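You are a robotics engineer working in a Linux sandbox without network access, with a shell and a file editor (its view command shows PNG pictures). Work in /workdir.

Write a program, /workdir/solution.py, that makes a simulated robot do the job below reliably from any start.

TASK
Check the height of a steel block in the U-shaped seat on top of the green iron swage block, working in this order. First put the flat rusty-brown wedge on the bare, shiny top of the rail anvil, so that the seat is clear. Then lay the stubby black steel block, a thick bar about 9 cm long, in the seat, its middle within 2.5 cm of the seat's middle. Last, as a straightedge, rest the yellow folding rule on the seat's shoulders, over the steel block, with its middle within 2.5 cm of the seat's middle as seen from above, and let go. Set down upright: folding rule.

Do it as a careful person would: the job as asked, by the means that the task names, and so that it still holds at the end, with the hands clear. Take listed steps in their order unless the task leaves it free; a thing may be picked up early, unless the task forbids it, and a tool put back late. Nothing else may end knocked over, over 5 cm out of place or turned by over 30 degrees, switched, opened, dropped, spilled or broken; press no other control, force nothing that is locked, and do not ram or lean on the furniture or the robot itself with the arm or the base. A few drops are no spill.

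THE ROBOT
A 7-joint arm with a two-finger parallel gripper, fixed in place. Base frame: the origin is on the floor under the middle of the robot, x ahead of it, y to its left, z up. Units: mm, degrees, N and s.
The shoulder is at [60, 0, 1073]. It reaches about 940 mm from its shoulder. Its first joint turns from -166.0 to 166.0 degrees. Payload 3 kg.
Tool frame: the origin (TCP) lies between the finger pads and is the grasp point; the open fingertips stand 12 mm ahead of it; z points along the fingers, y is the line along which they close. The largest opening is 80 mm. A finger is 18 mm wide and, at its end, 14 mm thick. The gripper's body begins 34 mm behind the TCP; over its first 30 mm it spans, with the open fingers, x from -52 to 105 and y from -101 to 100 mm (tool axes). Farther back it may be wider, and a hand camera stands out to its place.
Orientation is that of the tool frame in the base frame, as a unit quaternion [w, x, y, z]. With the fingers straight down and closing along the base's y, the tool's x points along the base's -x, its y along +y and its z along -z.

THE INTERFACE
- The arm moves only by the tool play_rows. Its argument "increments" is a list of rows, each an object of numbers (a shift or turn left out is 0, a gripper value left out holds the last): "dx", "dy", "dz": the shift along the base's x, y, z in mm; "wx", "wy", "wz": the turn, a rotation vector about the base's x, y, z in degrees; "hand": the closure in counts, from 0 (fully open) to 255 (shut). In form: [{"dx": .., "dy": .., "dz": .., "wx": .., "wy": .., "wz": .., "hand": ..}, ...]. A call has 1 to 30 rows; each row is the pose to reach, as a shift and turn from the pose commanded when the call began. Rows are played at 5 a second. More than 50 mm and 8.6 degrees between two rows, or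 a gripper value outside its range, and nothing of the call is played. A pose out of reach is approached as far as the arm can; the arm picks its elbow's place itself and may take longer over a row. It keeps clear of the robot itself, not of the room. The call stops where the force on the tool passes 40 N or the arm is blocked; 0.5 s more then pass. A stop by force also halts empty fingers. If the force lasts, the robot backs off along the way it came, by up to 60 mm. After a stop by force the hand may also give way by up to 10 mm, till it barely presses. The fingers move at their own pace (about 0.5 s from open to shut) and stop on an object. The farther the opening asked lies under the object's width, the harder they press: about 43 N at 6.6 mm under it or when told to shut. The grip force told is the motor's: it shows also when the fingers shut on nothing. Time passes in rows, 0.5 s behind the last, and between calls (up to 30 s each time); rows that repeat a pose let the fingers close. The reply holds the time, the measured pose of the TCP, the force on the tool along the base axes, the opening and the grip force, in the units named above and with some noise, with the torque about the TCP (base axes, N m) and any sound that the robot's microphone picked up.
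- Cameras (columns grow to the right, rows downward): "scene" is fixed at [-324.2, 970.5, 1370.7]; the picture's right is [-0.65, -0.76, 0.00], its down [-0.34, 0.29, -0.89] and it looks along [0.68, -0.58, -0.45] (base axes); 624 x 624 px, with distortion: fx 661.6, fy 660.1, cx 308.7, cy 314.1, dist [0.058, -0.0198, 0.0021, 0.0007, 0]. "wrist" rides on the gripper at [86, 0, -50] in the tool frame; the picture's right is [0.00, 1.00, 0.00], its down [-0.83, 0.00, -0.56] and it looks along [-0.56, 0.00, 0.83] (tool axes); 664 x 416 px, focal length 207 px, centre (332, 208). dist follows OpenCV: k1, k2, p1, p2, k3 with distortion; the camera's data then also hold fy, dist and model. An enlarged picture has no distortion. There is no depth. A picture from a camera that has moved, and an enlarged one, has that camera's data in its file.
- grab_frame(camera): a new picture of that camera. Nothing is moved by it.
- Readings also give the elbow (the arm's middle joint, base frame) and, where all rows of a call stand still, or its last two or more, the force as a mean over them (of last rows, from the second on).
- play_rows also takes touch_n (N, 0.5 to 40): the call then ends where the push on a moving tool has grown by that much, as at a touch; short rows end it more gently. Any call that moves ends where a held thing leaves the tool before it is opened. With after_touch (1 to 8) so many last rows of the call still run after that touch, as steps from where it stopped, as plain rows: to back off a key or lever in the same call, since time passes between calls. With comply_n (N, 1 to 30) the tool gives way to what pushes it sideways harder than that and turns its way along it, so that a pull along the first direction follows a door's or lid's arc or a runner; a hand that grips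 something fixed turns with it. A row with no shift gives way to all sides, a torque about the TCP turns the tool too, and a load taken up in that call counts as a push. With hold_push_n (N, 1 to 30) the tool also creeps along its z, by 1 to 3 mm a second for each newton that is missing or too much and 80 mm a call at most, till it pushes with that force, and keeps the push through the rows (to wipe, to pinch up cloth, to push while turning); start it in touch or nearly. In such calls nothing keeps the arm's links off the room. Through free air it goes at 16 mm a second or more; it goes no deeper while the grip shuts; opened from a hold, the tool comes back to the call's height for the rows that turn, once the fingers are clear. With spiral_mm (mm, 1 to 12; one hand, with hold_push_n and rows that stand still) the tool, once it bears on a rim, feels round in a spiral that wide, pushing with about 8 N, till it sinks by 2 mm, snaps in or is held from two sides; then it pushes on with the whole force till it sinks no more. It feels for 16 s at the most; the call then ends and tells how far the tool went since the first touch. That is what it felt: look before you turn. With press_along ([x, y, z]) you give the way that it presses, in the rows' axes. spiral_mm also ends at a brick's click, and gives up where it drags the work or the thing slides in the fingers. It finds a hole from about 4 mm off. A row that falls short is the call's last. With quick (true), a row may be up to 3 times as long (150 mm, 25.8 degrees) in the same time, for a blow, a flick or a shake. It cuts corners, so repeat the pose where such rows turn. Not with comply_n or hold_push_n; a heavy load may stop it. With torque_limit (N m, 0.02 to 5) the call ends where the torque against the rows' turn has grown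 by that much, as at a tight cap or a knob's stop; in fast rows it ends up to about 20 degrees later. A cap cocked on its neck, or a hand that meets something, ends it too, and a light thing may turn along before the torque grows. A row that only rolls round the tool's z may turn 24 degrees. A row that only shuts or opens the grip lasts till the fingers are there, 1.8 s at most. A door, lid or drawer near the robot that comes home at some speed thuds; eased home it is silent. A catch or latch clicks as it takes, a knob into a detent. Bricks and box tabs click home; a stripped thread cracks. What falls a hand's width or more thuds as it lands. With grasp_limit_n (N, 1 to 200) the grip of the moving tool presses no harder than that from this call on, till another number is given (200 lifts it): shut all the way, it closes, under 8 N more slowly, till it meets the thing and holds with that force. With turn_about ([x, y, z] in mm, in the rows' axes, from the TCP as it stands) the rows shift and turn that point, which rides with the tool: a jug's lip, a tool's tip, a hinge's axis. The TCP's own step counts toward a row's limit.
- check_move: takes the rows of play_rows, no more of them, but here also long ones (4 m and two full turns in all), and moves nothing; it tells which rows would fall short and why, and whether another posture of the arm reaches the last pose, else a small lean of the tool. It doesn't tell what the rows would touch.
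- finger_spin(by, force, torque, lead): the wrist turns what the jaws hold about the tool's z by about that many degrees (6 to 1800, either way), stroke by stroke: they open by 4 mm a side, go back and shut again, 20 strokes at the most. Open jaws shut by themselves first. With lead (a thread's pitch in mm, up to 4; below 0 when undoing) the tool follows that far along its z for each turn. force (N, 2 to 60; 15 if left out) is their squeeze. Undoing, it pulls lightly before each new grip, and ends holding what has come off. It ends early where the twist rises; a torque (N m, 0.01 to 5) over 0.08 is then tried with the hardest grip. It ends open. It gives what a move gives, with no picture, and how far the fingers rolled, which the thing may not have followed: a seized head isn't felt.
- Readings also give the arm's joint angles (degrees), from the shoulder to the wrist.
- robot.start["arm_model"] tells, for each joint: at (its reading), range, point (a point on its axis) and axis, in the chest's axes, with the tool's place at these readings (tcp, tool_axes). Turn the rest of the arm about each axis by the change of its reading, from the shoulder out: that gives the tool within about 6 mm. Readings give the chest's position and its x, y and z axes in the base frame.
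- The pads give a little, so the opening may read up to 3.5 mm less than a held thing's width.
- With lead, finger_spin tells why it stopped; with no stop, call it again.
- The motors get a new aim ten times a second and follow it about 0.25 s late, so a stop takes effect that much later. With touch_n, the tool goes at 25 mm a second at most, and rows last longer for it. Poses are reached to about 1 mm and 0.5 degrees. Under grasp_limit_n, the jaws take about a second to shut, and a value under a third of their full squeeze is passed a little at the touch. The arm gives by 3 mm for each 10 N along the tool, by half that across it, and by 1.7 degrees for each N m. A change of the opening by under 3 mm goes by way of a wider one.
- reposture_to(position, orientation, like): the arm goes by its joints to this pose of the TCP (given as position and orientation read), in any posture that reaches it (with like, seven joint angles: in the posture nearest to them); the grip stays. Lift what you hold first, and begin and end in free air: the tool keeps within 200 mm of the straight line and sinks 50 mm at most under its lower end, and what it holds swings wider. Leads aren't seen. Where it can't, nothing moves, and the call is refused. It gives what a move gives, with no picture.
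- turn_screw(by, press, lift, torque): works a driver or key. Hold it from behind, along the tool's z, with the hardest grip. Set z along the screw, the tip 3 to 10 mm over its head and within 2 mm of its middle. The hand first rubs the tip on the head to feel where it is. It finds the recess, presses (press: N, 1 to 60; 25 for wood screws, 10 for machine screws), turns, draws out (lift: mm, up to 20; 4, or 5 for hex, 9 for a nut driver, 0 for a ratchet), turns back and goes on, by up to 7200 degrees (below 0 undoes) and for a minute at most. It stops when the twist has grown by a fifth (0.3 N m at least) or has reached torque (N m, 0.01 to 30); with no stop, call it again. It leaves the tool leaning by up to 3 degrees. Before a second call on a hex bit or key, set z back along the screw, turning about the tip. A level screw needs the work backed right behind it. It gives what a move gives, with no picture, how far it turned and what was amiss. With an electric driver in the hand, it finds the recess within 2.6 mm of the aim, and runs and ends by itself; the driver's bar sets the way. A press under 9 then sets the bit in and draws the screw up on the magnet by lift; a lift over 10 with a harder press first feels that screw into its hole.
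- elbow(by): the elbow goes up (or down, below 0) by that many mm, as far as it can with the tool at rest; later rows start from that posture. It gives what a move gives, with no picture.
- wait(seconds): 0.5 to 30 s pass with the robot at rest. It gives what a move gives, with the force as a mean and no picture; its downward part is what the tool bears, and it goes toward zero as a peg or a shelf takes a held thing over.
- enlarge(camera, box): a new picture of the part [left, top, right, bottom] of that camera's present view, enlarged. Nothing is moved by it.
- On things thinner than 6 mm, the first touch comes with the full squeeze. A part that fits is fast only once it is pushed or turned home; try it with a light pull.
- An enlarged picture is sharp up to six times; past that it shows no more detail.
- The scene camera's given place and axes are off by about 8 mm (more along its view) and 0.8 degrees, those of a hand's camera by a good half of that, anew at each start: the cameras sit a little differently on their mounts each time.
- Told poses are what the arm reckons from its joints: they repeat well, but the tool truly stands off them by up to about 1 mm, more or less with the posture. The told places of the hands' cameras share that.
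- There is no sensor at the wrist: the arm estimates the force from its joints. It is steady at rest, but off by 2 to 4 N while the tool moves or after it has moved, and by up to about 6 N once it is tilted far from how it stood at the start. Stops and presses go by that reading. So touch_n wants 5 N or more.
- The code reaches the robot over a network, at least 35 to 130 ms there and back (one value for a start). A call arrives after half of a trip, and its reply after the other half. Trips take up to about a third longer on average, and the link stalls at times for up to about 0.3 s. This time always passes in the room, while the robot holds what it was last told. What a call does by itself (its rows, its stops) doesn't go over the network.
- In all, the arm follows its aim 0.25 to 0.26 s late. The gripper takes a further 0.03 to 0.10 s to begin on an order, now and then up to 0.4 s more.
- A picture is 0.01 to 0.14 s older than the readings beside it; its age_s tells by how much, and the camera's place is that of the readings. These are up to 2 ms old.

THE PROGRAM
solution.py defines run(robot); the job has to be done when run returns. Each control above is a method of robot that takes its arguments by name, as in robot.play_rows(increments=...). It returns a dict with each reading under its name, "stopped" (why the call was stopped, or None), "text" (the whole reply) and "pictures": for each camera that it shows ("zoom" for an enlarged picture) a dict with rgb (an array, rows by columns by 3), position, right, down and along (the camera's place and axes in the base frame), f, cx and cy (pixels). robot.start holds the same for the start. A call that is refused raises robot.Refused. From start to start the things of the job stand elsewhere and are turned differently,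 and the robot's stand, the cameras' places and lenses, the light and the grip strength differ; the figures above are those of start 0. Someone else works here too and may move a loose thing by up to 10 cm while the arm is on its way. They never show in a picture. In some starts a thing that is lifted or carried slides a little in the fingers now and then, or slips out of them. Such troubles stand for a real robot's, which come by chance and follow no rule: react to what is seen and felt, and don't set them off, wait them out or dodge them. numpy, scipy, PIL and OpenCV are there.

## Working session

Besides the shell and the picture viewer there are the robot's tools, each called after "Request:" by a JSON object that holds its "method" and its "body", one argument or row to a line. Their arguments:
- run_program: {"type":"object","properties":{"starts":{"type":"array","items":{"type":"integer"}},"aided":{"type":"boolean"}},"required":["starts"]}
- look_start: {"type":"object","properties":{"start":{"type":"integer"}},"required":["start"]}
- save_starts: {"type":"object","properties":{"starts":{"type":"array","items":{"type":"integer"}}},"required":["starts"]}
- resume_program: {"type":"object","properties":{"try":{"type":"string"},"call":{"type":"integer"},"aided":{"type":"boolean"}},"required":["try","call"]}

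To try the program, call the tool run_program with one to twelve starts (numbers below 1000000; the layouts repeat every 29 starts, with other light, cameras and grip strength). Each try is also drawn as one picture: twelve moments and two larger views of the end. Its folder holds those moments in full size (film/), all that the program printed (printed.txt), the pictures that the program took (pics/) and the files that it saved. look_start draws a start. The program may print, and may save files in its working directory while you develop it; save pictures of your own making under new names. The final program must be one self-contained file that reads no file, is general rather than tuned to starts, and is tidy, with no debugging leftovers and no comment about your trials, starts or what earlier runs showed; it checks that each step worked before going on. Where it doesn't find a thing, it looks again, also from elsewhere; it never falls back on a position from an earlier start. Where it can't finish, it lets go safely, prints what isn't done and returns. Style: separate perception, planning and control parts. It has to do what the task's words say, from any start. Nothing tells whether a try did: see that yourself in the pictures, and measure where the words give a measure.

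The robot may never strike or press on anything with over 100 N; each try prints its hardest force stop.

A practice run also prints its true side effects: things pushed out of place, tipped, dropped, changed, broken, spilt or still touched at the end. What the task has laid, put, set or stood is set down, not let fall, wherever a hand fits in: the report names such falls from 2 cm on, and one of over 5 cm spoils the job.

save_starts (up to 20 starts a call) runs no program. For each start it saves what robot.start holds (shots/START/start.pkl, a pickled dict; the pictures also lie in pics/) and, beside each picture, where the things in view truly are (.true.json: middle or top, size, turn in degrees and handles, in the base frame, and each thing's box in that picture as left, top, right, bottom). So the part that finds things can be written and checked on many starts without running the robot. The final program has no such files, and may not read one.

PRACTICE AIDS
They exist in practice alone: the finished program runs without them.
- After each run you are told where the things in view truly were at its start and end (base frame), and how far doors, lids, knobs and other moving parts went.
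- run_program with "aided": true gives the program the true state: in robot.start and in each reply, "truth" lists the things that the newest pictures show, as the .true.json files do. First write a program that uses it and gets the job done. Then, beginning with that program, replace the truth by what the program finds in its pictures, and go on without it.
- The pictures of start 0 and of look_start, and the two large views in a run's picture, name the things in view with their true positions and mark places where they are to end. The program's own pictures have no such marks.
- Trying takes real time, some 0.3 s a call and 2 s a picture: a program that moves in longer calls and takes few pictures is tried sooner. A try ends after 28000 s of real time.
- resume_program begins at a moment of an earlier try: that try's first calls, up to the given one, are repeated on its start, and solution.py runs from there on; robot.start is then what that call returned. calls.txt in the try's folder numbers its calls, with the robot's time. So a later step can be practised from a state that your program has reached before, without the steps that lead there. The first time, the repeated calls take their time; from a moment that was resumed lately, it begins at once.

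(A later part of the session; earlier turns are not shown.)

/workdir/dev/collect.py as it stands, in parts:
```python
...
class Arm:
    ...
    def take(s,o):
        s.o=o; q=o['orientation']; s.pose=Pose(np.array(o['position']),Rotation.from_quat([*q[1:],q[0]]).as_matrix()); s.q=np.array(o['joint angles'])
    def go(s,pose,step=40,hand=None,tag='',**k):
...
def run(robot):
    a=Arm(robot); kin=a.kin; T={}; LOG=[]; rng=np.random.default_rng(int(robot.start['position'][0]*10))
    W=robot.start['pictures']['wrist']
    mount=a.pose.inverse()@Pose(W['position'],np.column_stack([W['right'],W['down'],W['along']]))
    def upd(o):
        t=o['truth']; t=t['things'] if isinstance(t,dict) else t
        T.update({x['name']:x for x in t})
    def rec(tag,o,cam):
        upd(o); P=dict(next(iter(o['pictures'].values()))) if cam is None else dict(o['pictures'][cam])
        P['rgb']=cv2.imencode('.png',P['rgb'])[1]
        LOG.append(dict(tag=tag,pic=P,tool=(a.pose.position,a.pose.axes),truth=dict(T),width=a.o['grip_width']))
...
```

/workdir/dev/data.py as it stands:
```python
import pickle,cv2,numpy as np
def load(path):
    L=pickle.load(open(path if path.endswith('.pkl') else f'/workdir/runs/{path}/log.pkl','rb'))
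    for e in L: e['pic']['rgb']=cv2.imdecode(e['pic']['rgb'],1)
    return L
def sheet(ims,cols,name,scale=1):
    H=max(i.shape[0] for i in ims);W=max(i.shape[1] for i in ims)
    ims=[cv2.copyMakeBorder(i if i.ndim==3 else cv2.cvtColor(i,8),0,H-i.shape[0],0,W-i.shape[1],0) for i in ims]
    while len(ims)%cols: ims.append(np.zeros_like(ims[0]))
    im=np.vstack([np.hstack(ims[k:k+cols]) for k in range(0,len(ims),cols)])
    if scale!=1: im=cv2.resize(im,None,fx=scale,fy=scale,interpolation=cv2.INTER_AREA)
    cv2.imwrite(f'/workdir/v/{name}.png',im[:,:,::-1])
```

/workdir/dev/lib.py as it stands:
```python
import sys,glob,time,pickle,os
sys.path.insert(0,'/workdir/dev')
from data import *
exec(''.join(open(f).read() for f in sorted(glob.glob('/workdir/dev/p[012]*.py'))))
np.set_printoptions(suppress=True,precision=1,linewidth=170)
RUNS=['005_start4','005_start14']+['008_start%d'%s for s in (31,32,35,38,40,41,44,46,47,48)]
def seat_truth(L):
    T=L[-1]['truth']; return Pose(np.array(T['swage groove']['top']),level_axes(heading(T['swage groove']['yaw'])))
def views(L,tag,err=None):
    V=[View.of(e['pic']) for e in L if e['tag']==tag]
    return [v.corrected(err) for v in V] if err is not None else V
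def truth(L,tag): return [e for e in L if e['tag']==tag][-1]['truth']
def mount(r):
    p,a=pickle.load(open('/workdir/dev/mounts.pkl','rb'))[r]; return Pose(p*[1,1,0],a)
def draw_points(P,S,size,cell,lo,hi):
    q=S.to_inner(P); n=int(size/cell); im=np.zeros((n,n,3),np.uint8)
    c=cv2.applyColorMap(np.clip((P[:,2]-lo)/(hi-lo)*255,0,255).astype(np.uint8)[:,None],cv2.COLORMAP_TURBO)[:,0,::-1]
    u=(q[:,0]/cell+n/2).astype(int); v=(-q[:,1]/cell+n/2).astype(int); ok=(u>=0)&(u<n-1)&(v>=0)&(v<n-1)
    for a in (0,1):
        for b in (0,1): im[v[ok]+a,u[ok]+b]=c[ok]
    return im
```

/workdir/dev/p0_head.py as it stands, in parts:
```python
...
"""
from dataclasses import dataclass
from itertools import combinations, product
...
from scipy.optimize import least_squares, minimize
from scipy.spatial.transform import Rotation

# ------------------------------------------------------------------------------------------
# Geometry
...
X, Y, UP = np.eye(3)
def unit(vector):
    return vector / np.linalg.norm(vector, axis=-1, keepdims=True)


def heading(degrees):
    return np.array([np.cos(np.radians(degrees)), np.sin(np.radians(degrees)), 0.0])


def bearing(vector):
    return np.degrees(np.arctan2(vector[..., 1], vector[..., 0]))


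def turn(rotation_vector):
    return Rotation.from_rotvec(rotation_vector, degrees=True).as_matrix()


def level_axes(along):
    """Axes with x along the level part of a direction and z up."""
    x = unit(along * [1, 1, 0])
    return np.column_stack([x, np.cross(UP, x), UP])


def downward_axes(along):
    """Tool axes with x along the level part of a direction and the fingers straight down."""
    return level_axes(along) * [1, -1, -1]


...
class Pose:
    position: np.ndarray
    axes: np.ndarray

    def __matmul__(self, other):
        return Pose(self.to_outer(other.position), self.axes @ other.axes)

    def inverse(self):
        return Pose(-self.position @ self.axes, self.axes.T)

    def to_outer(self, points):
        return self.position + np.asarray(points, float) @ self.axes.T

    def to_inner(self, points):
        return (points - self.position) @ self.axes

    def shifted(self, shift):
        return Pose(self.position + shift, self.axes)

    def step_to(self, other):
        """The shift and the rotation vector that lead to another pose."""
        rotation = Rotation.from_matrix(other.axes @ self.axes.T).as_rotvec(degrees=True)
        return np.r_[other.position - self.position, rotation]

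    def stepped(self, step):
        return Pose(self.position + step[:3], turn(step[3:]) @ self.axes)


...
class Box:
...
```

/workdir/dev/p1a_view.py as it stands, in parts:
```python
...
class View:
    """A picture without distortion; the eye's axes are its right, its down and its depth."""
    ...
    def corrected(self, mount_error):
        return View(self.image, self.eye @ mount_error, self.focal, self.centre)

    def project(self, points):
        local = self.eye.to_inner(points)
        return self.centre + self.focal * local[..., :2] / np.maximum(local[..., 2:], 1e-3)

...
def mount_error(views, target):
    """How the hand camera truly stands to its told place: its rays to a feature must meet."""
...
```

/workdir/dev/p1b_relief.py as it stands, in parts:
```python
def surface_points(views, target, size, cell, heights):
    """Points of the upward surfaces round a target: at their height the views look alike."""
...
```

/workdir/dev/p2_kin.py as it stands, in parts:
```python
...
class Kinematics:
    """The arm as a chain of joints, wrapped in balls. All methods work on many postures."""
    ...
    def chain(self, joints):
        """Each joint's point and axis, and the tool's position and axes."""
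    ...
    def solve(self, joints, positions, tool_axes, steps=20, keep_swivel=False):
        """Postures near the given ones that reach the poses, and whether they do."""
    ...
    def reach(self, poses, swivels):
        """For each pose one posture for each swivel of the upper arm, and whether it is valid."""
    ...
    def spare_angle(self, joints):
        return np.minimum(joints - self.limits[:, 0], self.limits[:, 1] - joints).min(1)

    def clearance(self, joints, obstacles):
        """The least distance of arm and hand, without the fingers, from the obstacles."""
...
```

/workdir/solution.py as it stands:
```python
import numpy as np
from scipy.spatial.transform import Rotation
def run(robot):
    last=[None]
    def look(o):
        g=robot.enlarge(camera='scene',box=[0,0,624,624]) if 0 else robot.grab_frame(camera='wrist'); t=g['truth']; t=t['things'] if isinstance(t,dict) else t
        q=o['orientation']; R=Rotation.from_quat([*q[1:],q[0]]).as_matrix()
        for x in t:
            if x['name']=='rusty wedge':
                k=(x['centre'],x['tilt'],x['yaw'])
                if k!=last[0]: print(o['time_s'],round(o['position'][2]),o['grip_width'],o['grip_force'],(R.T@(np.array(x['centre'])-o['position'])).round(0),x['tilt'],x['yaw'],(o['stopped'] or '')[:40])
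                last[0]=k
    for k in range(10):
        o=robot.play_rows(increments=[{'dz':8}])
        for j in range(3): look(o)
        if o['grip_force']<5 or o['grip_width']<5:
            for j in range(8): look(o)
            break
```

View /workdir/v/a.png

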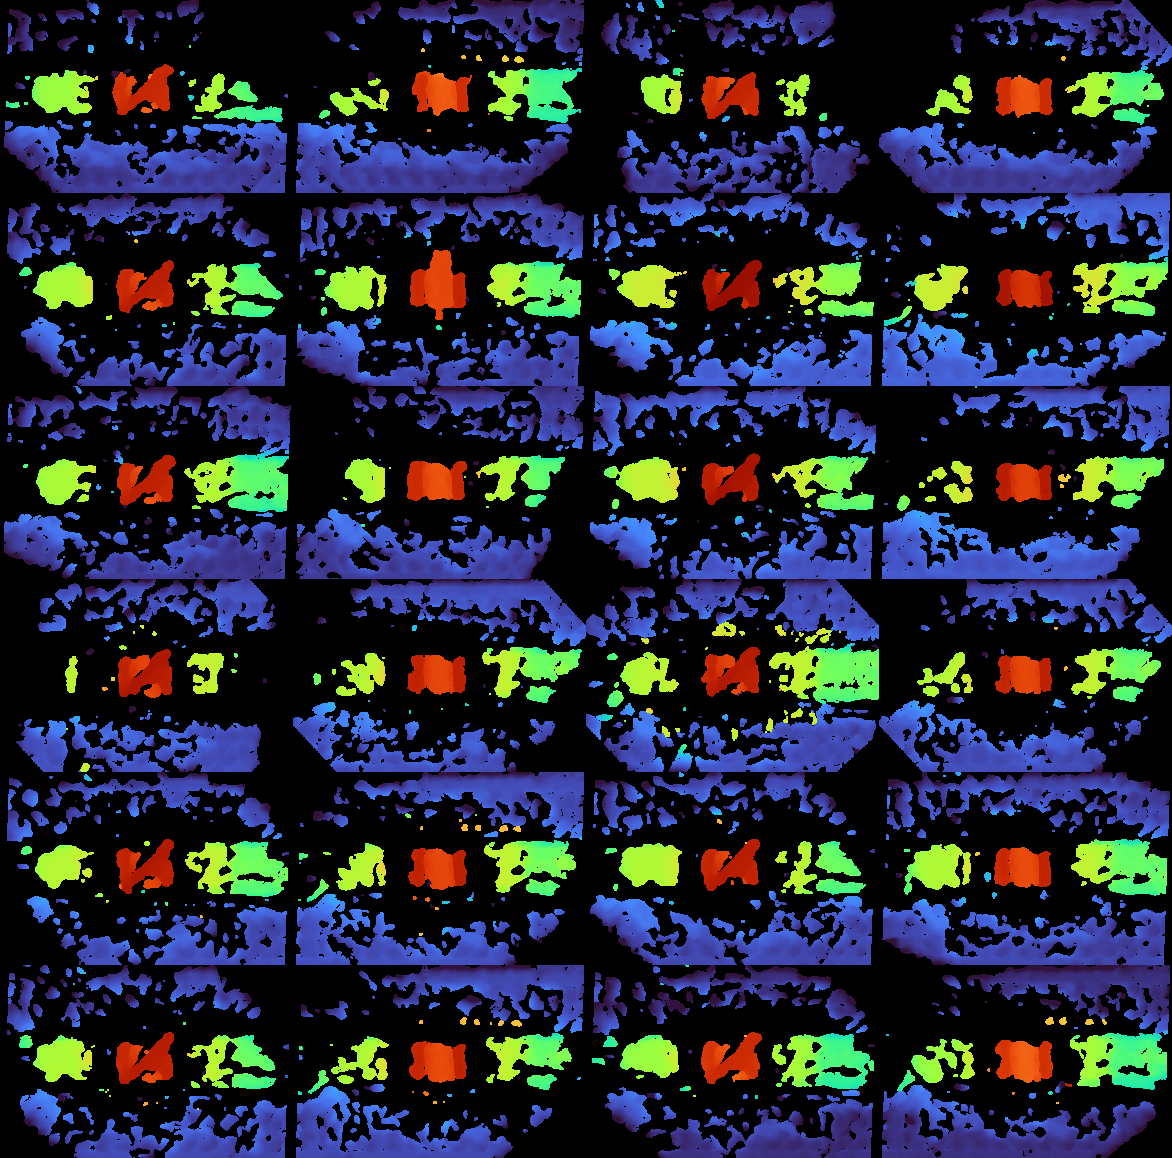

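```bash
cd /workdir && cat > dev/p2b_plan.py <<'E'
def straight(start, end, pace):
    """Poses along a straight line, at most a pace and 7 degrees apart."""
    step = start.step_to(end)
    count = int(max(np.linalg.norm(step[:3]) / pace, np.linalg.norm(step[3:]) / 7)) + 1
    return [start.stepped(step * (index + 1) / count) for index in range(count)]


class Planner:
    """Chooses poses and postures. The hand travels at a height that clears the workplace."""

    SWIVELS = np.arange(-60, 61, 15.0)

    def __init__(self, start, mount):
        self.kinematics = Kinematics(start)
        self.mount = mount
        self.travel_height = start["position"][2]
        self.obstacles = []

    def strain(self, postures):
        """What speaks against postures: little room, a stretched arm, a joint near its end."""
        room = self.kinematics.clearance(postures, self.obstacles)
        return (np.abs(postures[:, 2]) / 60 + np.maximum(0, 60 - room) / 15
                + np.maximum(0, 52 - postures[:, 3]) / 10
                + np.maximum(0, 25 - self.kinematics.spare_angle(postures)) / 10
                + np.where(room > 3, 0, np.inf))

    def ranked(self, poses, costs, joints):
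        """Cost, index and posture of each way to reach one of the poses, the best first."""
        postures, valid = self.kinematics.reach(poses, self.SWIVELS)
        totals = (np.repeat(costs, len(self.SWIVELS)) + self.strain(postures)
                  + np.abs(postures - joints).max(1) / 300)
        return [(totals[way], way // len(self.SWIVELS), postures[way])
                for way in np.argsort(totals) if valid[way] and np.isfinite(totals[way])]

    def track(self, joints, path):
        """The postures that the arm takes along a path, or None where it can't follow."""
        postures = [joints]
        for pose in path:
            posture, reached = self.kinematics.solve(postures[-1][None], pose.position,
                                                     pose.axes, steps=4)
            if not reached[0] or self.kinematics.spare_angle(posture)[0] < 3:
                return None
            postures.append(posture[0])
        return np.array(postures)

    def gate(self, pose, posture):
        """The pose and posture at the travel height from which to come down to a pose."""
        inward = unit((self.kinematics.shoulder - pose.position) * [1, 1, 0])
        rise = max(0, self.travel_height - pose.position[2])
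        for pull in (0, 25, 50, 75, 100, 150):
            gate = pose.shifted(UP * rise + inward * pull)
            postures = self.track(posture, straight(pose, gate, 50))
            if postures is not None and postures[-1, 3] > min(48, posture[3] - 1):
                return gate, postures[-1]
        raise Trouble("the arm can't get above the place")

    def viewpoint(self, target, joints, leans=(0, 12, 24, 34), unlike=()):
        """A pose at the travel height with the target in plain view, and its posture."""
        poses, costs = [], []
        for yaw, lean, slant in product(range(0, 360, 20), leans, (0, 10, 20)):
            if 18 <= lean + slant <= 45:
                axes = downward_axes(heading(yaw)) @ turn(Y * lean)
                camera = axes @ self.mount.position
                distance = self.travel_height + camera[2] - target[2]
                eye = target + distance * (UP + heading(yaw) * np.tan(np.radians(slant)))
                poses.append(Pose(eye - camera, axes))
                turns = [np.linalg.norm(pose.step_to(poses[-1])[3:]) for pose in unlike]
                costs.append(slant / 8 + abs(34 - lean - slant) / 25
                             + sum(max(0, 100 - angle) / 15 for angle in turns))
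        ways = self.ranked(poses, costs, joints)
        if not ways:
            raise Trouble("the camera can't get above the place")
        return poses[ways[0][1]], ways[0][2]

    def lookout(self, azimuth, joints):
        """A pose at the travel height that overlooks one side of the robot, and its posture."""
        place = self.kinematics.shoulder * [1, 1, 0] + heading(azimuth) * 430
        pose = Pose(place + UP * self.travel_height, downward_axes(-heading(azimuth)) @ turn(Y * 8))
        return pose, self.ranked([pose], [0], joints)[0][2]

    def halfway(self, joints, posture):
        """A pose and posture between two postures, not under the travel height."""
        middle = (joints + posture)[None] / 2
        position, axes = (part[0] for part in self.kinematics.chain(middle)[2:])
        position[2] = max(position[2], self.travel_height)
        return Pose(position, axes), self.kinematics.solve(middle, position, axes)[0][0]


E
cat > dev/p3_control.py <<'E'
# ------------------------------------------------------------------------------------------
# Control
# ------------------------------------------------------------------------------------------

class Arm:
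    """Moves the arm and the fingers and keeps their latest readings."""

    ROW_KEYS = ("dx", "dy", "dz", "wx", "wy", "wz")
    FULL_OPENING = 80

    def __init__(self, robot):
        self.robot = robot
        self.note(robot.start)

    def note(self, reply):
        axes = Rotation.from_quat(np.roll(reply["orientation"], -1)).as_matrix()
        self.pose = Pose(np.array(reply["position"], float), axes)
        self.joints = np.array(reply["joint angles"], float)
        self.opening, self.squeeze = reply["grip_width"], reply["grip_force"]
        self.stopped = reply.get("stopped")

    def follow(self, path, **options):
        for first in range(0, len(path), 24):
            rows = [dict(zip(self.ROW_KEYS, self.pose.step_to(pose).tolist()))
                    for pose in path[first:first + 24]]
            self.note(self.robot.play_rows(increments=rows + rows[-1:] * 2, **options))
            if self.stopped:
                return

    def move(self, pose, pace=35, **options):
        self.follow(straight(self.pose, pose, pace), **options)

    def swing(self, pose, posture):
        """Goes by the joints to a pose in a given posture; False if the robot finds no way."""
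        orientation = np.roll(Rotation.from_matrix(pose.axes).as_quat(), 1)
        try:
            self.note(self.robot.reposture_to(position=pose.position.tolist(),
                                              orientation=orientation.tolist(),
                                              like=posture.tolist()))
        except self.robot.Refused:
            return False
        return True

    def set_opening(self, opening):
        counts = int(np.clip(round(255 * (1 - opening / self.FULL_OPENING)), 0, 255))
        self.note(self.robot.play_rows(increments=[{"hand": counts}] * 3))


class HandCamera:
    """Takes pictures with the wrist camera and corrects them for the error of its mount."""

    def __init__(self, robot, arm):
        self.robot, self.arm = robot, arm
        self.lens = View.of(robot.start["pictures"]["wrist"])
        self.mount = arm.pose.inverse() @ self.lens.eye
        self.error = Pose(np.zeros(3), np.eye(3))

    def look(self, target=None, radius=None):
        """The whole view, or the part that shows a target with a radius round it."""
        size = np.array(self.lens.image.shape[1::-1])
        middle, half = size / 2, size / 2
        if target is not None:
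            lens = replace(self.lens, eye=self.arm.pose @ self.mount)
            depth = max(lens.eye.to_inner(target)[2], 1)
            half = half * np.clip(lens.focal * radius / depth / half[1], 1 / 6, 1)
            middle = np.clip(lens.project(target), half, size - half)
        box = np.r_[middle - half, middle + half].round().astype(int).tolist()
        picture = self.robot.enlarge(camera="wrist", box=box)["pictures"]["zoom"]
        return View.of(picture).corrected(self.error)


E
python3 - <<'E'
s=open('/workdir/dev/p0_head.py').read()
s=s.replace("from dataclasses import dataclass","from dataclasses import dataclass, replace")
s=s.replace('''from scipy.spatial.transform import Rotation

''','''from scipy.spatial import ConvexHull, cKDTree
from scipy.spatial.transform import Rotation


class Trouble(Exception):
    """Something keeps a step from being done."""


''')
open('/workdir/dev/p0_head.py','w').write(s)
s=open('/workdir/dev/p2_kin.py').read()
open('/workdir/dev/p2a_kin.py','w').write(s.rstrip()+'\n\n\n')
E
rm dev/p2_kin.py
cat > dev/collect2.py <<'E'
import pickle, builtins
def print(*a): builtins.print(*a,file=open("log.txt","a"))
class Spy:
    def __init__(s,r): s.r=r; s.start=r.start; s.Refused=r.Refused; s.T={}; s.LOG=[]; s.tag=''; s.upd(r.start)
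    def upd(s,o):
        t=o.get('truth',[]); t=t['things'] if isinstance(t,dict) else t
        s.T.update({x['name']:x for x in t})
    def __getattr__(s,n):
        def f(**k):
            o=getattr(s.r,n)(**k); s.upd(o)
            if n=='enlarge':
                P=dict(o['pictures']['zoom']); P['rgb']=cv2.imencode('.png',P['rgb'])[1]
                s.LOG.append(dict(tag=s.tag,pic=P,tool=(s.arm.pose.position,s.arm.pose.axes),truth=dict(s.T),width=s.arm.opening))
            elif o.get('stopped'): print('  stopped',s.tag,o['stopped'],o['position'])
            return o
        return f
def run(robot):
    R=Spy(robot); a=Arm(R); R.arm=a; cam=HandCamera(R,a); pl=Planner(R.start,cam.mount); T=R.T
    rng=np.random.default_rng(int(abs(robot.start['position'][0])*10))
    R.tag='scene'; R.enlarge(camera='scene',box=[0,0,624,624])
    def swing(pose,q,d=2):
        if a.swing(pose,q): return
        print('REFUSED',a.joints.round(),q.round())
        if d==0: raise Trouble('no way')
        swing(*pl.halfway(a.joints,q),d-1); swing(pose,q,d-1)
    def up():
        if a.pose.position[2]<pl.travel_height-5: a.move(pl.gate(a.pose,a.joints)[0])
    def survey(tag,target,radius,offs,**k):
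        up(); pose,q=pl.viewpoint(target,a.joints,**k); swing(pose,q); R.tag=tag
        F=level_axes(pose.axes[:,0]); sp=np.clip((pl.travel_height-target[2])*0.25,65,100)
        for o in offs:
            a.move(pose.shifted(F[:,:2]@o*sp)); cam.look(target,radius)
            if tag[-1]=='+': R.tag=tag[:-1]; cam.look(target,radius/2.2); R.tag=tag
        return pose
    for az in (-50,5,60):
        swing(*pl.lookout(az,a.joints)); a.move(a.pose); R.tag='sweep'; cam.look()
    seat=np.array(T['swage groove']['top']); face=np.array(T['anvil face']['top']); ax=heading(T['swage groove']['yaw']); ac=np.cross(UP,ax)
    S=Pose(seat,level_axes(ax))
    pl.obstacles=[Box(S@Pose(np.array(c,float),np.eye(3)),np.array(s)) for c,s in (([-5,0,-55],[100,54,170]),([-21,0,-125],[268,54,36]),([75,0,-205],[500,90,130]))]
    rough=seat-ax*21-UP*55+rng.normal(0,12,3); pl.travel_height=rough[2]+260
    used=[]
    for leans,offs in (((0,),[(0,1),(0,-1)]),((0,),[(0,1),(0,-1)]),((40,),[(0,1),(0,-1)])):
        used.append(survey('calib',rough,150,offs,leans=leans,unlike=used))
    FIVE=[(0,0),(0,1),(.8,0),(0,-1),(-.8,0)]; FOUR=FIVE[1:]
    survey('block',rough,150,FIVE)
    pl.travel_height=1150
    survey('wedge',seat+UP*20,85,FOUR)
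    side=ac*np.sign(ac@(np.array(T['stubby steel bar']['centre'])-seat))
    survey('wide',(seat+side*220)*[1,1,0]+UP*705,300,FOUR)
    survey('wide2',(seat-side*220)*[1,1,0]+UP*705,300,FOUR)
    survey('bar+',np.array(T['stubby steel bar']['centre'])+rng.normal(0,8,3),260,FOUR)
    survey('rule+',np.array(T['folding rule']['centre'])+rng.normal(0,8,3),330,FOUR)
    survey('anvil',face,120,FOUR)
    pickle.dump(R.LOG,open('log.pkl','wb'))
    pl.travel_height=1300; swing(*pl.lookout(bearing(seat)-np.sign(bearing(seat)-10)*110,a.joints))
E
cat dev/p0_head.py dev/p1*.py dev/p2*.py dev/p3*.py dev/collect2.py > solution.py; python3 -c "import solution"
```

```text
(no output)
```

Request:
{"method": "run_program", "body": {
  "starts": [58,60,61,62,64,65,67,68,70,72,73,75],
  "aided": true
}}

```text
start 58: the program ran to its end; ended at 98 s after 99 calls; force stops 0; side effects: none; picture: runs/011_start58/film.png
truly, at the start (base frame, mm): rusty wedge middle [240.0, 516.0, 1019.0], turned 135.0 degrees; anvil face top [235.0, 735.0, 845.0], turned 92.0 degrees; stubby steel bar middle [477.0, 542.0, 718.0], turned 135.0 degrees; swage groove top [241.0, 515.0, 985.0], turned 92.0 degrees; folding rule middle [721.0, 297.0, 722.0], turned 135.0 degrees; swage block middle [241.0, 494.0, 931.0], turned 92.0 degrees
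truly, at the end (base frame, mm): rusty wedge middle [240.0, 516.0, 1019.0], turned 135.0 degrees; anvil face top [235.0, 735.0, 845.0], turned 92.0 degrees; stubby steel bar middle [477.0, 542.0, 718.0], turned 135.0 degrees; swage groove top [241.0, 515.0, 985.0], turned 92.0 degrees; folding rule middle [721.0, 297.0, 722.0], turned 135.0 degrees; swage block middle [241.0, 494.0, 931.0], turned 92.0 degrees
truly, parts that move: chain link turns from 0 (shut) to 80 (open) degrees: 2 at the start, 2 to 2 on the way, 2 at the end; chain link turns from 0 (shut) to 80 (open) degrees: 2.5 at the start, 2.5 to 2.5 on the way, 2.5 at the end; chain link turns from 0 (shut) to 80 (open) degrees: -5 at the start, -5 to -5 on the way, -5 at the end; chain link turns from 0 (shut) to 80 (open) degrees: 1.7 at the start, 1.7 to 1.7 on the way, 1.7 at the end; chain link turns from 0 (shut) to 80 (open) degrees: 2 at the start, 2 to 2 on the way, 2 at the end; chain link turns from 0 (shut) to 80 (open) degrees: -1 at the start, -1 to -1 on the way, -1 at the end; chain link turns from 0 (shut) to 80 (open) degrees: -0.8 at the start, -0.8 to -0.8 on the way, -0.8 at the end; chain link turns from 0 (shut) to 80 (open) degrees: -3.7 at the start, -3.7 to -3.7 on the way, -3.7 at the end

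start 60: the program ran to its end; ended at 108 s after 99 calls; force stops 0; side effects: none; picture: runs/011_start60/film.png
truly, at the start (base frame, mm): rusty wedge middle [382.0, 374.0, 1019.0], turned 135.0 degrees; anvil face top [376.0, 594.0, 845.0], turned 92.0 degrees; stubby steel bar middle [618.0, 400.0, 718.0], turned 135.0 degrees; swage groove top [382.0, 374.0, 985.0], turned 92.0 degrees; folding rule middle [863.0, 156.0, 722.0], turned 135.0 degrees; swage block middle [383.0, 353.0, 931.0], turned 92.0 degrees
truly, at the end (base frame, mm): rusty wedge middle [382.0, 374.0, 1019.0], turned 135.0 degrees; anvil face top [376.0, 594.0, 845.0], turned 92.0 degrees; stubby steel bar middle [618.0, 400.0, 718.0], turned 135.0 degrees; swage groove top [382.0, 374.0, 985.0], turned 92.0 degrees; folding rule middle [863.0, 156.0, 722.0], turned 135.0 degrees; swage block middle [383.0, 353.0, 931.0], turned 92.0 degrees
truly, parts that move: chain link turns from 0 (shut) to 80 (open) degrees: -6.9 at the start, -6.9 to -6.9 on the way, -6.9 at the end; chain link turns from 0 (shut) to 80 (open) degrees: 5.3 at the start, 5.3 to 5.3 on the way, 5.3 at the end; chain link turns from 0 (shut) to 80 (open) degrees: -1 at the start, -1 to -1 on the way, -1 at the end; chain link turns from 0 (shut) to 80 (open) degrees: 2 at the start, 2 to 2 on the way, 2 at the end; chain link turns from 0 (shut) to 80 (open) degrees: 2 at the start, 2 to 2 on the way, 2 at the end; chain link turns from 0 (shut) to 80 (open) degrees: 1.7 at the start, 1.7 to 1.7 on the way, 1.7 at the end; chain link turns from 0 (shut) to 80 (open) degrees: 2.5 at the start, 2.5 to 2.5 on the way, 2.5 at the end; chain link turns from 0 (shut) to 80 (open) degrees: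 -5 at the start, -5 to -5 on the way, -5 at the end

start 61: the program ran to its end; ended at 97 s after 99 calls; force stops 0; side effects: none; picture: runs/011_start61/film.png
truly, at the start (base frame, mm): rusty wedge middle [410.0, -346.0, 1019.0], turned 45.0 degrees; anvil face top [629.0, -341.0, 845.0], turned 2.0 degrees; stubby steel bar middle [436.0, -583.0, 718.0], turned 45.0 degrees; swage groove top [409.0, -347.0, 985.0], turned 2.0 degrees; folding rule middle [191.0, -827.0, 722.0], turned 45.0 degrees; swage block middle [388.0, -347.0, 931.0], turned 2.0 degrees
truly, at the end (base frame, mm): rusty wedge middle [410.0, -346.0, 1019.0], turned 45.0 degrees; anvil face top [629.0, -341.0, 845.0], turned 2.0 degrees; stubby steel bar middle [436.0, -583.0, 718.0], turned 45.0 degrees; folding rule middle [191.0, -827.0, 722.0], turned 45.0 degrees; swage block middle [388.0, -347.0, 931.0], turned 2.0 degrees
truly, parts that move: chain link turns from 0 (shut) to 80 (open) degrees: 2 at the start, 2 to 2 on the way, 2 at the end; chain link turns from 0 (shut) to 80 (open) degrees: 2 at the start, 2 to 2 on the way, 2 at the end; chain link turns from 0 (shut) to 80 (open) degrees: -5 at the start, -5 to -5 on the way, -5 at the end; chain link turns from 0 (shut) to 80 (open) degrees: 2.5 at the start, 2.5 to 2.5 on the way, 2.5 at the end; chain link turns from 0 (shut) to 80 (open) degrees: -0.8 at the start, -0.8 to -0.8 on the way, -0.8 at the end; chain link turns from 0 (shut) to 80 (open) degrees: 1.7 at the start, 1.7 to 1.7 on the way, 1.7 at the end; chain link turns from 0 (shut) to 80 (open) degrees: -1 at the start, -1 to -1 on the way, -1 at the end; chain link turns from 0 (shut) to 80 (open) degrees: -3.7 at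 the start, -3.7 to -3.7 on the way, -3.7 at the end

start 62: the program ran to its end; ended at 103 s after 99 calls; force stops 0; side effects: none; picture: runs/011_start62/film.png
truly, at the start (base frame, mm): rusty wedge middle [311.0, 445.0, 1019.0], turned 135.0 degrees; anvil face top [306.0, 665.0, 845.0], turned 92.0 degrees; stubby steel bar middle [547.0, 471.0, 718.0], turned 135.0 degrees; swage groove top [311.0, 445.0, 985.0], turned 92.0 degrees; folding rule middle [792.0, 226.0, 722.0], turned 135.0 degrees; swage block middle [312.0, 424.0, 931.0], turned 92.0 degrees
truly, at the end (base frame, mm): rusty wedge middle [311.0, 445.0, 1019.0], turned 135.0 degrees; anvil face top [306.0, 665.0, 845.0], turned 92.0 degrees; stubby steel bar middle [547.0, 471.0, 718.0], turned 135.0 degrees; swage groove top [311.0, 445.0, 985.0], turned 92.0 degrees; folding rule middle [792.0, 226.0, 722.0], turned 135.0 degrees; swage block middle [312.0, 424.0, 931.0], turned 92.0 degrees
truly, parts that move: chain link turns from 0 (shut) to 80 (open) degrees: 2 at the start, 0 to 2 on the way, 0 at the end; chain link turns from 0 (shut) to 80 (open) degrees: 2 at the start, 2 to 2 on the way, 2 at the end; chain link turns from 0 (shut) to 80 (open) degrees: 1.7 at the start, 1.7 to 1.7 on the way, 1.7 at the end; chain link turns from 0 (shut) to 80 (open) degrees: -1 at the start, -1 to -1 on the way, -1 at the end; chain link turns from 0 (shut) to 80 (open) degrees: 2.5 at the start, 2.5 to 2.5 on the way, 2.5 at the end; chain link turns from 0 (shut) to 80 (open) degrees: -5 at the start, -5 to -5 on the way, -5 at the end; chain link turns from 0 (shut) to 80 (open) degrees: 5.3 at the start, 5.3 to 5.3 on the way, 5.3 at the end; chain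 link turns from 0 (shut) to 80 (open) degrees: 2 at the start, 2 to 2 on the way, 2 at the end

start 64: the program ran to its end; ended at 99 s after 99 calls; force stops 0; side effects: none; picture: runs/011_start64/film.png
truly, at the start (base frame, mm): rusty wedge middle [240.0, 516.0, 1019.0], turned 135.0 degrees; anvil face top [235.0, 735.0, 845.0], turned 92.0 degrees; stubby steel bar middle [477.0, 542.0, 718.0], turned 135.0 degrees; swage groove top [241.0, 515.0, 985.0], turned 92.0 degrees; folding rule middle [721.0, 297.0, 722.0], turned 135.0 degrees; swage block middle [241.0, 494.0, 931.0], turned 92.0 degrees
truly, at the end (base frame, mm): rusty wedge middle [240.0, 516.0, 1019.0], turned 135.0 degrees; anvil face top [235.0, 735.0, 845.0], turned 92.0 degrees; stubby steel bar middle [477.0, 542.0, 718.0], turned 135.0 degrees; swage groove top [241.0, 515.0, 985.0], turned 92.0 degrees; folding rule middle [721.0, 297.0, 722.0], turned 135.0 degrees; swage block middle [241.0, 494.0, 931.0], turned 92.0 degrees
truly, parts that move: chain link turns from 0 (shut) to 80 (open) degrees: 1.7 at the start, 1.7 to 1.7 on the way, 1.7 at the end; chain link turns from 0 (shut) to 80 (open) degrees: 2.5 at the start, 2.5 to 2.5 on the way, 2.5 at the end; chain link turns from 0 (shut) to 80 (open) degrees: -5 at the start, -5 to -5 on the way, -5 at the end; chain link turns from 0 (shut) to 80 (open) degrees: 2 at the start, 2 to 2 on the way, 2 at the end; chain link turns from 0 (shut) to 80 (open) degrees: -1 at the start, -1 to -1 on the way, -1 at the end; chain link turns from 0 (shut) to 80 (open) degrees: 2 at the start, 2 to 2 on the way, 2 at the end; chain link turns from 0 (shut) to 80 (open) degrees: -0.8 at the start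, -0.8 to -0.8 on the way, -0.8 at the end; chain link turns from 0 (shut) to 80 (open) degrees: 5.3 at the start, 5.3 to 5.3 on the way, 5.3 at the end

start 65: the program ran to its end; ended at 105 s after 99 calls; force stops 0; side effects: none; picture: runs/011_start65/film.png
truly, at the start (base frame, mm): rusty wedge middle [346.0, 480.0, 1019.0], turned 135.0 degrees; anvil face top [341.0, 700.0, 845.0], turned 92.0 degrees; stubby steel bar middle [583.0, 506.0, 718.0], turned 135.0 degrees; swage groove top [347.0, 480.0, 985.0], turned 92.0 degrees; folding rule middle [827.0, 262.0, 722.0], turned 135.0 degrees; swage block middle [347.0, 459.0, 931.0], turned 92.0 degrees
truly, at the end (base frame, mm): rusty wedge middle [346.0, 480.0, 1019.0], turned 135.0 degrees; anvil face top [341.0, 700.0, 845.0], turned 92.0 degrees; stubby steel bar middle [583.0, 506.0, 718.0], turned 135.0 degrees; folding rule middle [827.0, 262.0, 722.0], turned 135.0 degrees; swage block middle [347.0, 459.0, 931.0], turned 92.0 degrees
truly, parts that move: chain link turns from 0 (shut) to 80 (open) degrees: 2 at the start, 2 to 2 on the way, 2 at the end; chain link turns from 0 (shut) to 80 (open) degrees: 1.7 at the start, 1.7 to 1.7 on the way, 1.7 at the end; chain link turns from 0 (shut) to 80 (open) degrees: -1 at the start, -1 to -1 on the way, -1 at the end; chain link turns from 0 (shut) to 80 (open) degrees: 2.5 at the start, 2.5 to 2.5 on the way, 2.5 at the end; chain link turns from 0 (shut) to 80 (open) degrees: -5 at the start, -5 to -5 on the way, -5 at the end; chain link turns from 0 (shut) to 80 (open) degrees: 2 at the start, 2 to 2 on the way, 2 at the end; chain link turns from 0 (shut) to 80 (open) degrees: 5.3 at the start, 5.3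 to 5.3 on the way, 5.3 at the end; chain link turns from 0 (shut) to 80 (open) degrees: -0.8 at the start, -0.8 to -0.8 on the way, -0.8 at the end

start 67: the program ran to its end; ended at 102 s after 100 calls; force stops 0; side effects: none; picture: runs/011_start67/film.png
truly, at the start (base frame, mm): rusty wedge middle [480.0, -205.0, 1019.0], turned 45.0 degrees; anvil face top [700.0, -199.0, 845.0], turned 2.0 degrees; stubby steel bar middle [506.0, -441.0, 718.0], turned 45.0 degrees; swage groove top [480.0, -205.0, 985.0], turned 2.0 degrees; folding rule middle [262.0, -686.0, 722.0], turned 45.0 degrees; swage block middle [459.0, -206.0, 931.0], turned 2.0 degrees
truly, at the end (base frame, mm): rusty wedge middle [480.0, -205.0, 1019.0], turned 45.0 degrees; anvil face top [700.0, -199.0, 845.0], turned 2.0 degrees; stubby steel bar middle [506.0, -441.0, 718.0], turned 45.0 degrees; swage groove top [480.0, -205.0, 985.0], turned 2.0 degrees; folding rule middle [262.0, -686.0, 722.0], turned 45.0 degrees; swage block middle [459.0, -206.0, 931.0], turned 2.0 degrees
truly, parts that move: chain link turns from 0 (shut) to 80 (open) degrees: 2 at the start, 2 to 2 on the way, 2 at the end; chain link turns from 0 (shut) to 80 (open) degrees: -6.9 at the start, -6.9 to -6.9 on the way, -6.9 at the end; chain link turns from 0 (shut) to 80 (open) degrees: 5.3 at the start, 5.3 to 5.3 on the way, 5.3 at the end; chain link turns from 0 (shut) to 80 (open) degrees: -1 at the start, -1 to -1 on the way, -1 at the end; chain link turns from 0 (shut) to 80 (open) degrees: 1.7 at the start, 1.7 to 1.7 on the way, 1.7 at the end; chain link turns from 0 (shut) to 80 (open) degrees: 2.5 at the start, 2.5 to 2.5 on the way, 2.5 at the end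; chain link turns from 0 (shut) to 80 (open) degrees: -5 at the start, -5 to -5 on the way, -5 at the end; chain link turns from 0 (shut) to 80 (open) degrees: 2 at the start, 2 to 2 on the way, 2 at the end

start 68: the program ran to its end; ended at 101 s after 100 calls; force stops 0; side effects: none; picture: runs/011_start68/film.png
truly, at the start (base frame, mm): rusty wedge middle [480.0, -205.0, 1019.0], turned 45.0 degrees; anvil face top [700.0, -200.0, 845.0], turned 2.0 degrees; stubby steel bar middle [506.0, -441.0, 718.0], turned 45.0 degrees; swage groove top [480.0, -205.0, 985.0], turned 2.0 degrees; folding rule middle [261.0, -686.0, 722.0], turned 45.0 degrees; swage block middle [459.0, -206.0, 931.0], turned 2.0 degrees
truly, at the end (base frame, mm): rusty wedge middle [480.0, -205.0, 1019.0], turned 45.0 degrees; anvil face top [700.0, -200.0, 845.0], turned 2.0 degrees; stubby steel bar middle [506.0, -441.0, 718.0], turned 45.0 degrees; swage groove top [480.0, -205.0, 985.0], turned 2.0 degrees; folding rule middle [261.0, -686.0, 722.0], turned 45.0 degrees; swage block middle [459.0, -206.0, 931.0], turned 2.0 degrees
truly, parts that move: chain link turns from 0 (shut) to 80 (open) degrees: 2 at the start, 2 to 2 on the way, 2 at the end; chain link turns from 0 (shut) to 80 (open) degrees: -6.9 at the start, -6.9 to -6.9 on the way, -6.9 at the end; chain link turns from 0 (shut) to 80 (open) degrees: 5.3 at the start, 5.3 to 5.3 on the way, 5.3 at the end; chain link turns from 0 (shut) to 80 (open) degrees: -1 at the start, -1 to -1 on the way, -1 at the end; chain link turns from 0 (shut) to 80 (open) degrees: 1.7 at the start, 1.7 to 1.7 on the way, 1.7 at the end; chain link turns from 0 (shut) to 80 (open) degrees: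 2.5 at the start, 2.5 to 2.5 on the way, 2.5 at the end; chain link turns from 0 (shut) to 80 (open) degrees: -5 at the start, -5 to -5 on the way, -5 at the end; chain link turns from 0 (shut) to 80 (open) degrees: 2 at the start, 2 to 2 on the way, 2 at the end

start 70: the program crashed; ended at 103 s after 104 calls; force stops 0; side effects: none; picture: runs/011_start70/film.png
truly, at the start (base frame, mm): rusty wedge middle [485.0, 45.0, 1019.0], turned 90.0 degrees; anvil face top [636.0, 204.0, 845.0], turned 47.0 degrees; stubby steel bar middle [670.0, -104.0, 718.0], turned 90.0 degrees; swage groove top [485.0, 45.0, 985.0], turned 47.0 degrees; folding rule middle [670.0, -450.0, 722.0], turned 90.0 degrees; swage block middle [470.0, 29.0, 931.0], turned 47.0 degrees; chain link middle [385.0, -107.0, 752.0], turned to 2.0 degrees (shut 0.0, open 80.0); chain link middle [385.0, -120.0, 746.0], turned to -6.9 degrees (shut 0.0, open 80.0); chain link middle [411.0, -111.0, 742.0], turned to 5.3 degrees (shut 0.0, open 80.0); chain link middle [443.0, -100.0, 738.0], turned to -1.0 degrees (shut 0.0, open 80.0); chain link middle [472.0, -84.0, 733.0], turned to 1.7 degrees (shut 0.0, open 80.0)
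truly, at the end (base frame, mm): rusty wedge middle [485.0, 45.0, 1019.0], turned 90.0 degrees; anvil face top [636.0, 204.0, 845.0], turned 47.0 degrees; stubby steel bar middle [670.0, -104.0, 718.0], turned 90.0 degrees; swage groove top [485.0, 45.0, 985.0], turned 47.0 degrees; folding rule middle [670.0, -450.0, 722.0], turned 90.0 degrees; swage block middle [470.0, 29.0, 931.0], turned 47.0 degrees
truly, parts that move: chain link turns from 0 (shut) to 80 (open) degrees: 2 at the start, 2 to 2 on the way, 2 at the end; chain link turns from 0 (shut) to 80 (open) degrees: -6.9 at the start, -6.9 to -6.9 on the way, -6.9 at the end; chain link turns from 0 (shut) to 80 (open) degrees: 5.3 at the start, 5.3 to 5.3 on the way, 5.3 at the end; chain link turns from 0 (shut) to 80 (open) degrees: -1 at the start, -1 to -1 on the way, -1 at the end; chain link turns from 0 (shut) to 80 (open) degrees: 1.7 at the start, 1.7 to 1.7 on the way, 1.7 at the end; chain link turns from 0 (shut) to 80 (open) degrees: 2 at the start, 2 to 2 on the way, 2 at the end; chain link turns from 0 (shut) to 80 (open) degrees: -5 at the start, -5 to -5 on the way, -5 at the end; chain link turns from 0 (shut) to 80 (open) degrees: -0.8 at the start, -0.8 to -0.8 on the way, -0.8 at the end
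Traceback (most recent call last):
  File "solution.py", line 521, in run
    pl.travel_height=1300; swing(*pl.lookout(bearing(seat)-np.sign(bearing(seat)-10)*110,a.joints))
                           ~~~~~^^^^^^^^^^^^^^^^^^^^^^^^^^^^^^^^^^^^^^^^^^^^^^^^^^^^^^^^^^^^^^^^^^^
  File "solution.py", line 491, in swing
    swing(*pl.halfway(a.joints,q),d-1); swing(pose,q,d-1)
                                        ~~~~~^^^^^^^^^^^^
  File "solution.py", line 491, in swing
    swing(*pl.halfway(a.joints,q),d-1); swing(pose,q,d-1)
                                        ~~~~~^^^^^^^^^^^^
  File "solution.py", line 490, in swing
    if d==0: raise Trouble('no way')
             ^^^^^^^^^^^^^^^^^^^^^^^
<run_path>.Trouble: no way

start 72: the program ran to its end; ended at 102 s after 99 calls; force stops 0; side effects: none; picture: runs/011_start72/film.png
truly, at the start (base frame, mm): rusty wedge middle [585.0, 195.0, 1019.0], turned 90.0 degrees; anvil face top [736.0, 354.0, 845.0], turned 47.0 degrees; stubby steel bar middle [770.0, 46.0, 718.0], turned 90.0 degrees; swage groove top [585.0, 194.0, 985.0], turned 47.0 degrees; folding rule middle [770.0, -300.0, 722.0], turned 90.0 degrees; swage block middle [570.0, 179.0, 931.0], turned 47.0 degrees
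truly, at the end (base frame, mm): rusty wedge middle [585.0, 195.0, 1019.0], turned 90.0 degrees; anvil face top [736.0, 354.0, 845.0], turned 47.0 degrees; stubby steel bar middle [770.0, 46.0, 718.0], turned 90.0 degrees; swage groove top [585.0, 194.0, 985.0], turned 47.0 degrees; folding rule middle [770.0, -300.0, 722.0], turned 90.0 degrees; swage block middle [570.0, 179.0, 931.0], turned 47.0 degrees
truly, parts that move: chain link turns from 0 (shut) to 80 (open) degrees: -6.9 at the start, -6.9 to -6.9 on the way, -6.9 at the end; chain link turns from 0 (shut) to 80 (open) degrees: 5.3 at the start, 5.3 to 5.3 on the way, 5.3 at the end; chain link turns from 0 (shut) to 80 (open) degrees: -1 at the start, -1 to -1 on the way, -1 at the end; chain link turns from 0 (shut) to 80 (open) degrees: 2 at the start, 2 to 2 on the way, 2 at the end; chain link turns from 0 (shut) to 80 (open) degrees: -6.9 at the start, -6.9 to 2 on the way, 2 at the end; chain link turns from 0 (shut) to 80 (open) degrees: 1.7 at the start, 1.7 to 1.7 on the way, 1.7 at the end; chain link turns from 0 (shut) to 80 (open) degrees: 2.5 at the start, 2.5 to 2.5 on the way, 2.5 at the end; chain link turns from 0 (shut) to 80 (open) degrees: -5 at the start, -5 to -5 on the way, -5 at the end

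start 73: the program ran to its end; ended at 106 s after 99 calls; force stops 0; side effects: none; picture: runs/011_start73/film.png
truly, at the start (base frame, mm): rusty wedge middle [382.0, 445.0, 1019.0], turned 135.0 degrees; anvil face top [376.0, 665.0, 845.0], turned 92.0 degrees; stubby steel bar middle [618.0, 471.0, 718.0], turned 135.0 degrees; swage groove top [382.0, 445.0, 985.0], turned 92.0 degrees; folding rule middle [863.0, 226.0, 722.0], turned 135.0 degrees; swage block middle [383.0, 424.0, 931.0], turned 92.0 degrees
truly, at the end (base frame, mm): rusty wedge middle [382.0, 445.0, 1019.0], turned 135.0 degrees; anvil face top [376.0, 665.0, 845.0], turned 92.0 degrees; stubby steel bar middle [618.0, 471.0, 718.0], turned 135.0 degrees; swage groove top [382.0, 445.0, 985.0], turned 92.0 degrees; folding rule middle [863.0, 226.0, 722.0], turned 135.0 degrees; swage block middle [383.0, 424.0, 931.0], turned 92.0 degrees
truly, parts that move: chain link turns from 0 (shut) to 80 (open) degrees: -1 at the start, -1 to -1 on the way, -1 at the end; chain link turns from 0 (shut) to 80 (open) degrees: 1.7 at the start, 1.7 to 1.7 on the way, 1.7 at the end; chain link turns from 0 (shut) to 80 (open) degrees: 5.3 at the start, 5.3 to 5.3 on the way, 5.3 at the end; chain link turns from 0 (shut) to 80 (open) degrees: 2.5 at the start, 2.5 to 2.5 on the way, 2.5 at the end; chain link turns from 0 (shut) to 80 (open) degrees: -5 at the start, -5 to -5 on the way, -5 at the end; chain link turns from 0 (shut) to 80 (open) degrees: 2 at the start, 2 to 2 on the way, 2 at the end; chain link turns from 0 (shut) to 80 (open) degrees: -0.8 at the start, -0.8 to -0.8 on the way, -0.8 at the end; chain link turns from 0 (shut) to 80 (open)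 degrees: -3.7 at the start, -3.7 to -3.7 on the way, -3.7 at the end

start 75: the program ran to its end; ended at 106 s after 99 calls; force stops 0; side effects: none; picture: runs/011_start75/film.png
truly, at the start (base frame, mm): rusty wedge middle [311.0, 445.0, 1019.0], turned 135.0 degrees; anvil face top [306.0, 665.0, 845.0], turned 92.0 degrees; stubby steel bar middle [547.0, 471.0, 718.0], turned 135.0 degrees; swage groove top [311.0, 445.0, 985.0], turned 92.0 degrees; folding rule middle [792.0, 226.0, 722.0], turned 135.0 degrees; swage block middle [312.0, 424.0, 931.0], turned 92.0 degrees
truly, at the end (base frame, mm): rusty wedge middle [311.0, 445.0, 1019.0], turned 135.0 degrees; anvil face top [306.0, 665.0, 845.0], turned 92.0 degrees; stubby steel bar middle [547.0, 471.0, 718.0], turned 135.0 degrees; swage groove top [311.0, 445.0, 985.0], turned 92.0 degrees; folding rule middle [792.0, 226.0, 722.0], turned 135.0 degrees; swage block middle [312.0, 424.0, 931.0], turned 92.0 degrees
truly, parts that move: chain link turns from 0 (shut) to 80 (open) degrees: 2 at the start, 0 to 2 on the way, 0 at the end; chain link turns from 0 (shut) to 80 (open) degrees: 2 at the start, 2 to 2 on the way, 2 at the end; chain link turns from 0 (shut) to 80 (open) degrees: 1.7 at the start, 1.7 to 1.7 on the way, 1.7 at the end; chain link turns from 0 (shut) to 80 (open) degrees: -1 at the start, -1 to -1 on the way, -1 at the end; chain link turns from 0 (shut) to 80 (open) degrees: 2.5 at the start, 2.5 to 2.5 on the way, 2.5 at the end; chain link turns from 0 (shut) to 80 (open) degrees: -5 at the start, -5 to -5 on the way, -5 at the end; chain link turns from 0 (shut) to 80 (open) degrees: 2 at the start, 2 to 2 on the way, 2 at the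 end; chain link turns from 0 (shut) to 80 (open) degrees: 5.3 at the start, 5.3 to 5.3 on the way, 5.3 at the end
```

```bash
cd /workdir && grep -H . runs/011_*/log.txt | cut -c1-200; grep -i -m3 "refus\|no way" runs/011_start70/calls.txt | cut -c1-400; tail -7 runs/011_start70/calls.txt | cut -c1-330; python3 -c "
import pickle;s=pickle.load(open('shots/0/start.pkl','rb'));print(s['arm_model']['range'])"
cat >> dev/lib.py <<'E'
OLD=RUNS
RUNS=['011_start%d'%s for s in (58, 60, 61, 62, 64, 65, 67, 68, 70, 72, 73, 75)]
def mount(r):
    p,a=pickle.load(open('/workdir/dev/mounts.pkl','rb'))[r]; return Pose(p,a)
E
cat > /tmp/a.py <<'E'
exec(open('/workdir/dev/lib.py').read())
M=pickle.load(open('/workdir/dev/mounts.pkl','rb'))
for r in OLD: M[r]=(M[r][0]*[1,1,0],M[r][1])
for r in RUNS:
    L=load(r); S=seat_truth(L)
    V=views(L,'calib')
    t=time.time(); e=mount_error(V,S.position-UP*55); e2=mount_error(V+views(L,'block')[1:],S.position-UP*55)
    P=surface_points(views(L,'block',e),S.position,420,1.5,np.arange(690,1080,1.5)); q=S.to_inner(P)
    P2=surface_points(views(L,'block',e2),S.position,420,1.5,np.arange(690,1080,1.5)); q2=S.to_inner(P2)
    f=lambda q:[np.median(q[(abs(q[:,0]-x)<8)&(abs(q[:,1])<8),2]).round(1).item() for x in (0,-130)]
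    print(r,e.position,Rotation.from_matrix(e.axes).as_rotvec(degrees=True).round(2).tolist(),e2.position,Rotation.from_matrix(e2.axes).as_rotvec(degrees=True).round(2).tolist(), [int(bearing(v.eye.axes[:,0])) for v in V[::2]],f(q),f(q2))
    M[r]=(e2.position,e2.axes)
pickle.dump(M,open('/workdir/dev/mounts.pkl','wb'))
E
python3 /tmp/a.py
```

```text
runs/011_start70/log.txt:REFUSED [  26.  -15.    6.  130.  -35.   48. -108.] [115. -15.   0. 100.   0. 103.  -0.]
runs/011_start70/log.txt:REFUSED [ 69. -13.   5. 102. -17.  86. -57.] [115. -15.   0. 100.   0. 103.  -0.]
runs/011_start70/log.txt:REFUSED [ 89. -14.   6. 100.  -8.  95. -29.] [115. -15.   0. 100.   0. 103.  -0.]
95 95.2 s enlarge
96 96.8 s play_rows
97 96.9 s enlarge
98 98.6 s play_rows
99 98.7 s enlarge
100 101.2 s reposture_to
101 102.8 s reposture_to
[[-164.0, 164.0], [-99.0, 99.0], [-164.0, 164.0], [6.0, 174.0], [-164.0, 164.0], [-33.0, 179.0], [-209.0, 119.0]]
011_start58 [10.3  4.5  2.5] [-0.05, 0.04, -0.12] [10.3  4.4  2.2] [-0.07, 0.03, -0.11] [169, 69, -89] [36.5, -107.5] [36.5, -107.5]
011_start60 [-0.3 -4.4 -4.4] [-0.34, 0.14, 0.06] [-0.4 -4.1 -4.5] [-0.32, 0.16, 0.08] [130, -129, 30] [35.0, -109.0] [35.0, -109.0]
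011_start61 [1.4 2.6 2.8] [0.38, 0.25, -0.07] [1.4 2.7 1.1] [0.36, 0.24, -0.0] [-30, 69, 170] [33.5, -109.0] [35.0, -107.5]
011_start62 [-0.9 -2.2  1.3] [0.19, -0.21, -0.11] [-0.8 -2.3  1.3] [0.17, -0.22, -0.08] [150, -110, 50] [36.5, -109.0] [36.5, -109.0]
011_start64 [ 1.5 -1.   3. ] [-0.4, 0.3, -0.1] [ 1.5 -0.9  2.6] [-0.4, 0.28, -0.09] [169, -90, 70] [33.5, -109.0] [35.0, -107.5]
011_start65 [ 2.7 -3.4  0.7] [-0.35, 0.12, -0.06] [ 2.6 -3.3  0.8] [-0.33, 0.13, -0.05] [149, -110, 50] [36.5, -106.0] [36.5, -107.5]
011_start67 [-0.7 -1.   0.5] [0.1, 0.21, -0.16] [-0.6 -0.8  0.3] [0.11, 0.2, -0.15] [-9, 90, -169] [35.0, -107.5] [35.0, -107.5]
011_start68 [-3.8  1.5  2.5] [-0.28, 0.34, -0.16] [-3.7  1.8  2.5] [-0.25, 0.34, -0.18] [-10, 89, -170] [36.5, -107.5] [36.5, -107.5]
011_start70 [-1.   4.1  7.2] [0.21, 0.4, -0.14] [-0.9  3.9  7.3] [0.19, 0.39, -0.1] [50, 149, -130] [36.5, -107.5] [36.5, -107.5]
011_start72 [0.2 1.3 1.4] [0.2, 0.43, 0.05] [0.2 1.2 1.4] [0.18, 0.43, 0.05] [70, 169, -90] [36.5, -107.5] [36.5, -107.5]
011_start73 [-2.3  5.9  9.9] [-1.03, 0.34, -0.19] [-2.5  6.1  9.4] [-1.01, 0.36, -0.26] [130, -130, 29] [36.5, -107.5] [36.5, -107.5]
011_start75 [  0.4  -1.9 -10.8] [-0.02, 0.35, -0.32] [  0.5  -1.7 -10.7] [-0.0, 0.33, -0.26] [149, -109, 50] [35.0, -107.5] [35.0, -107.5]
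```

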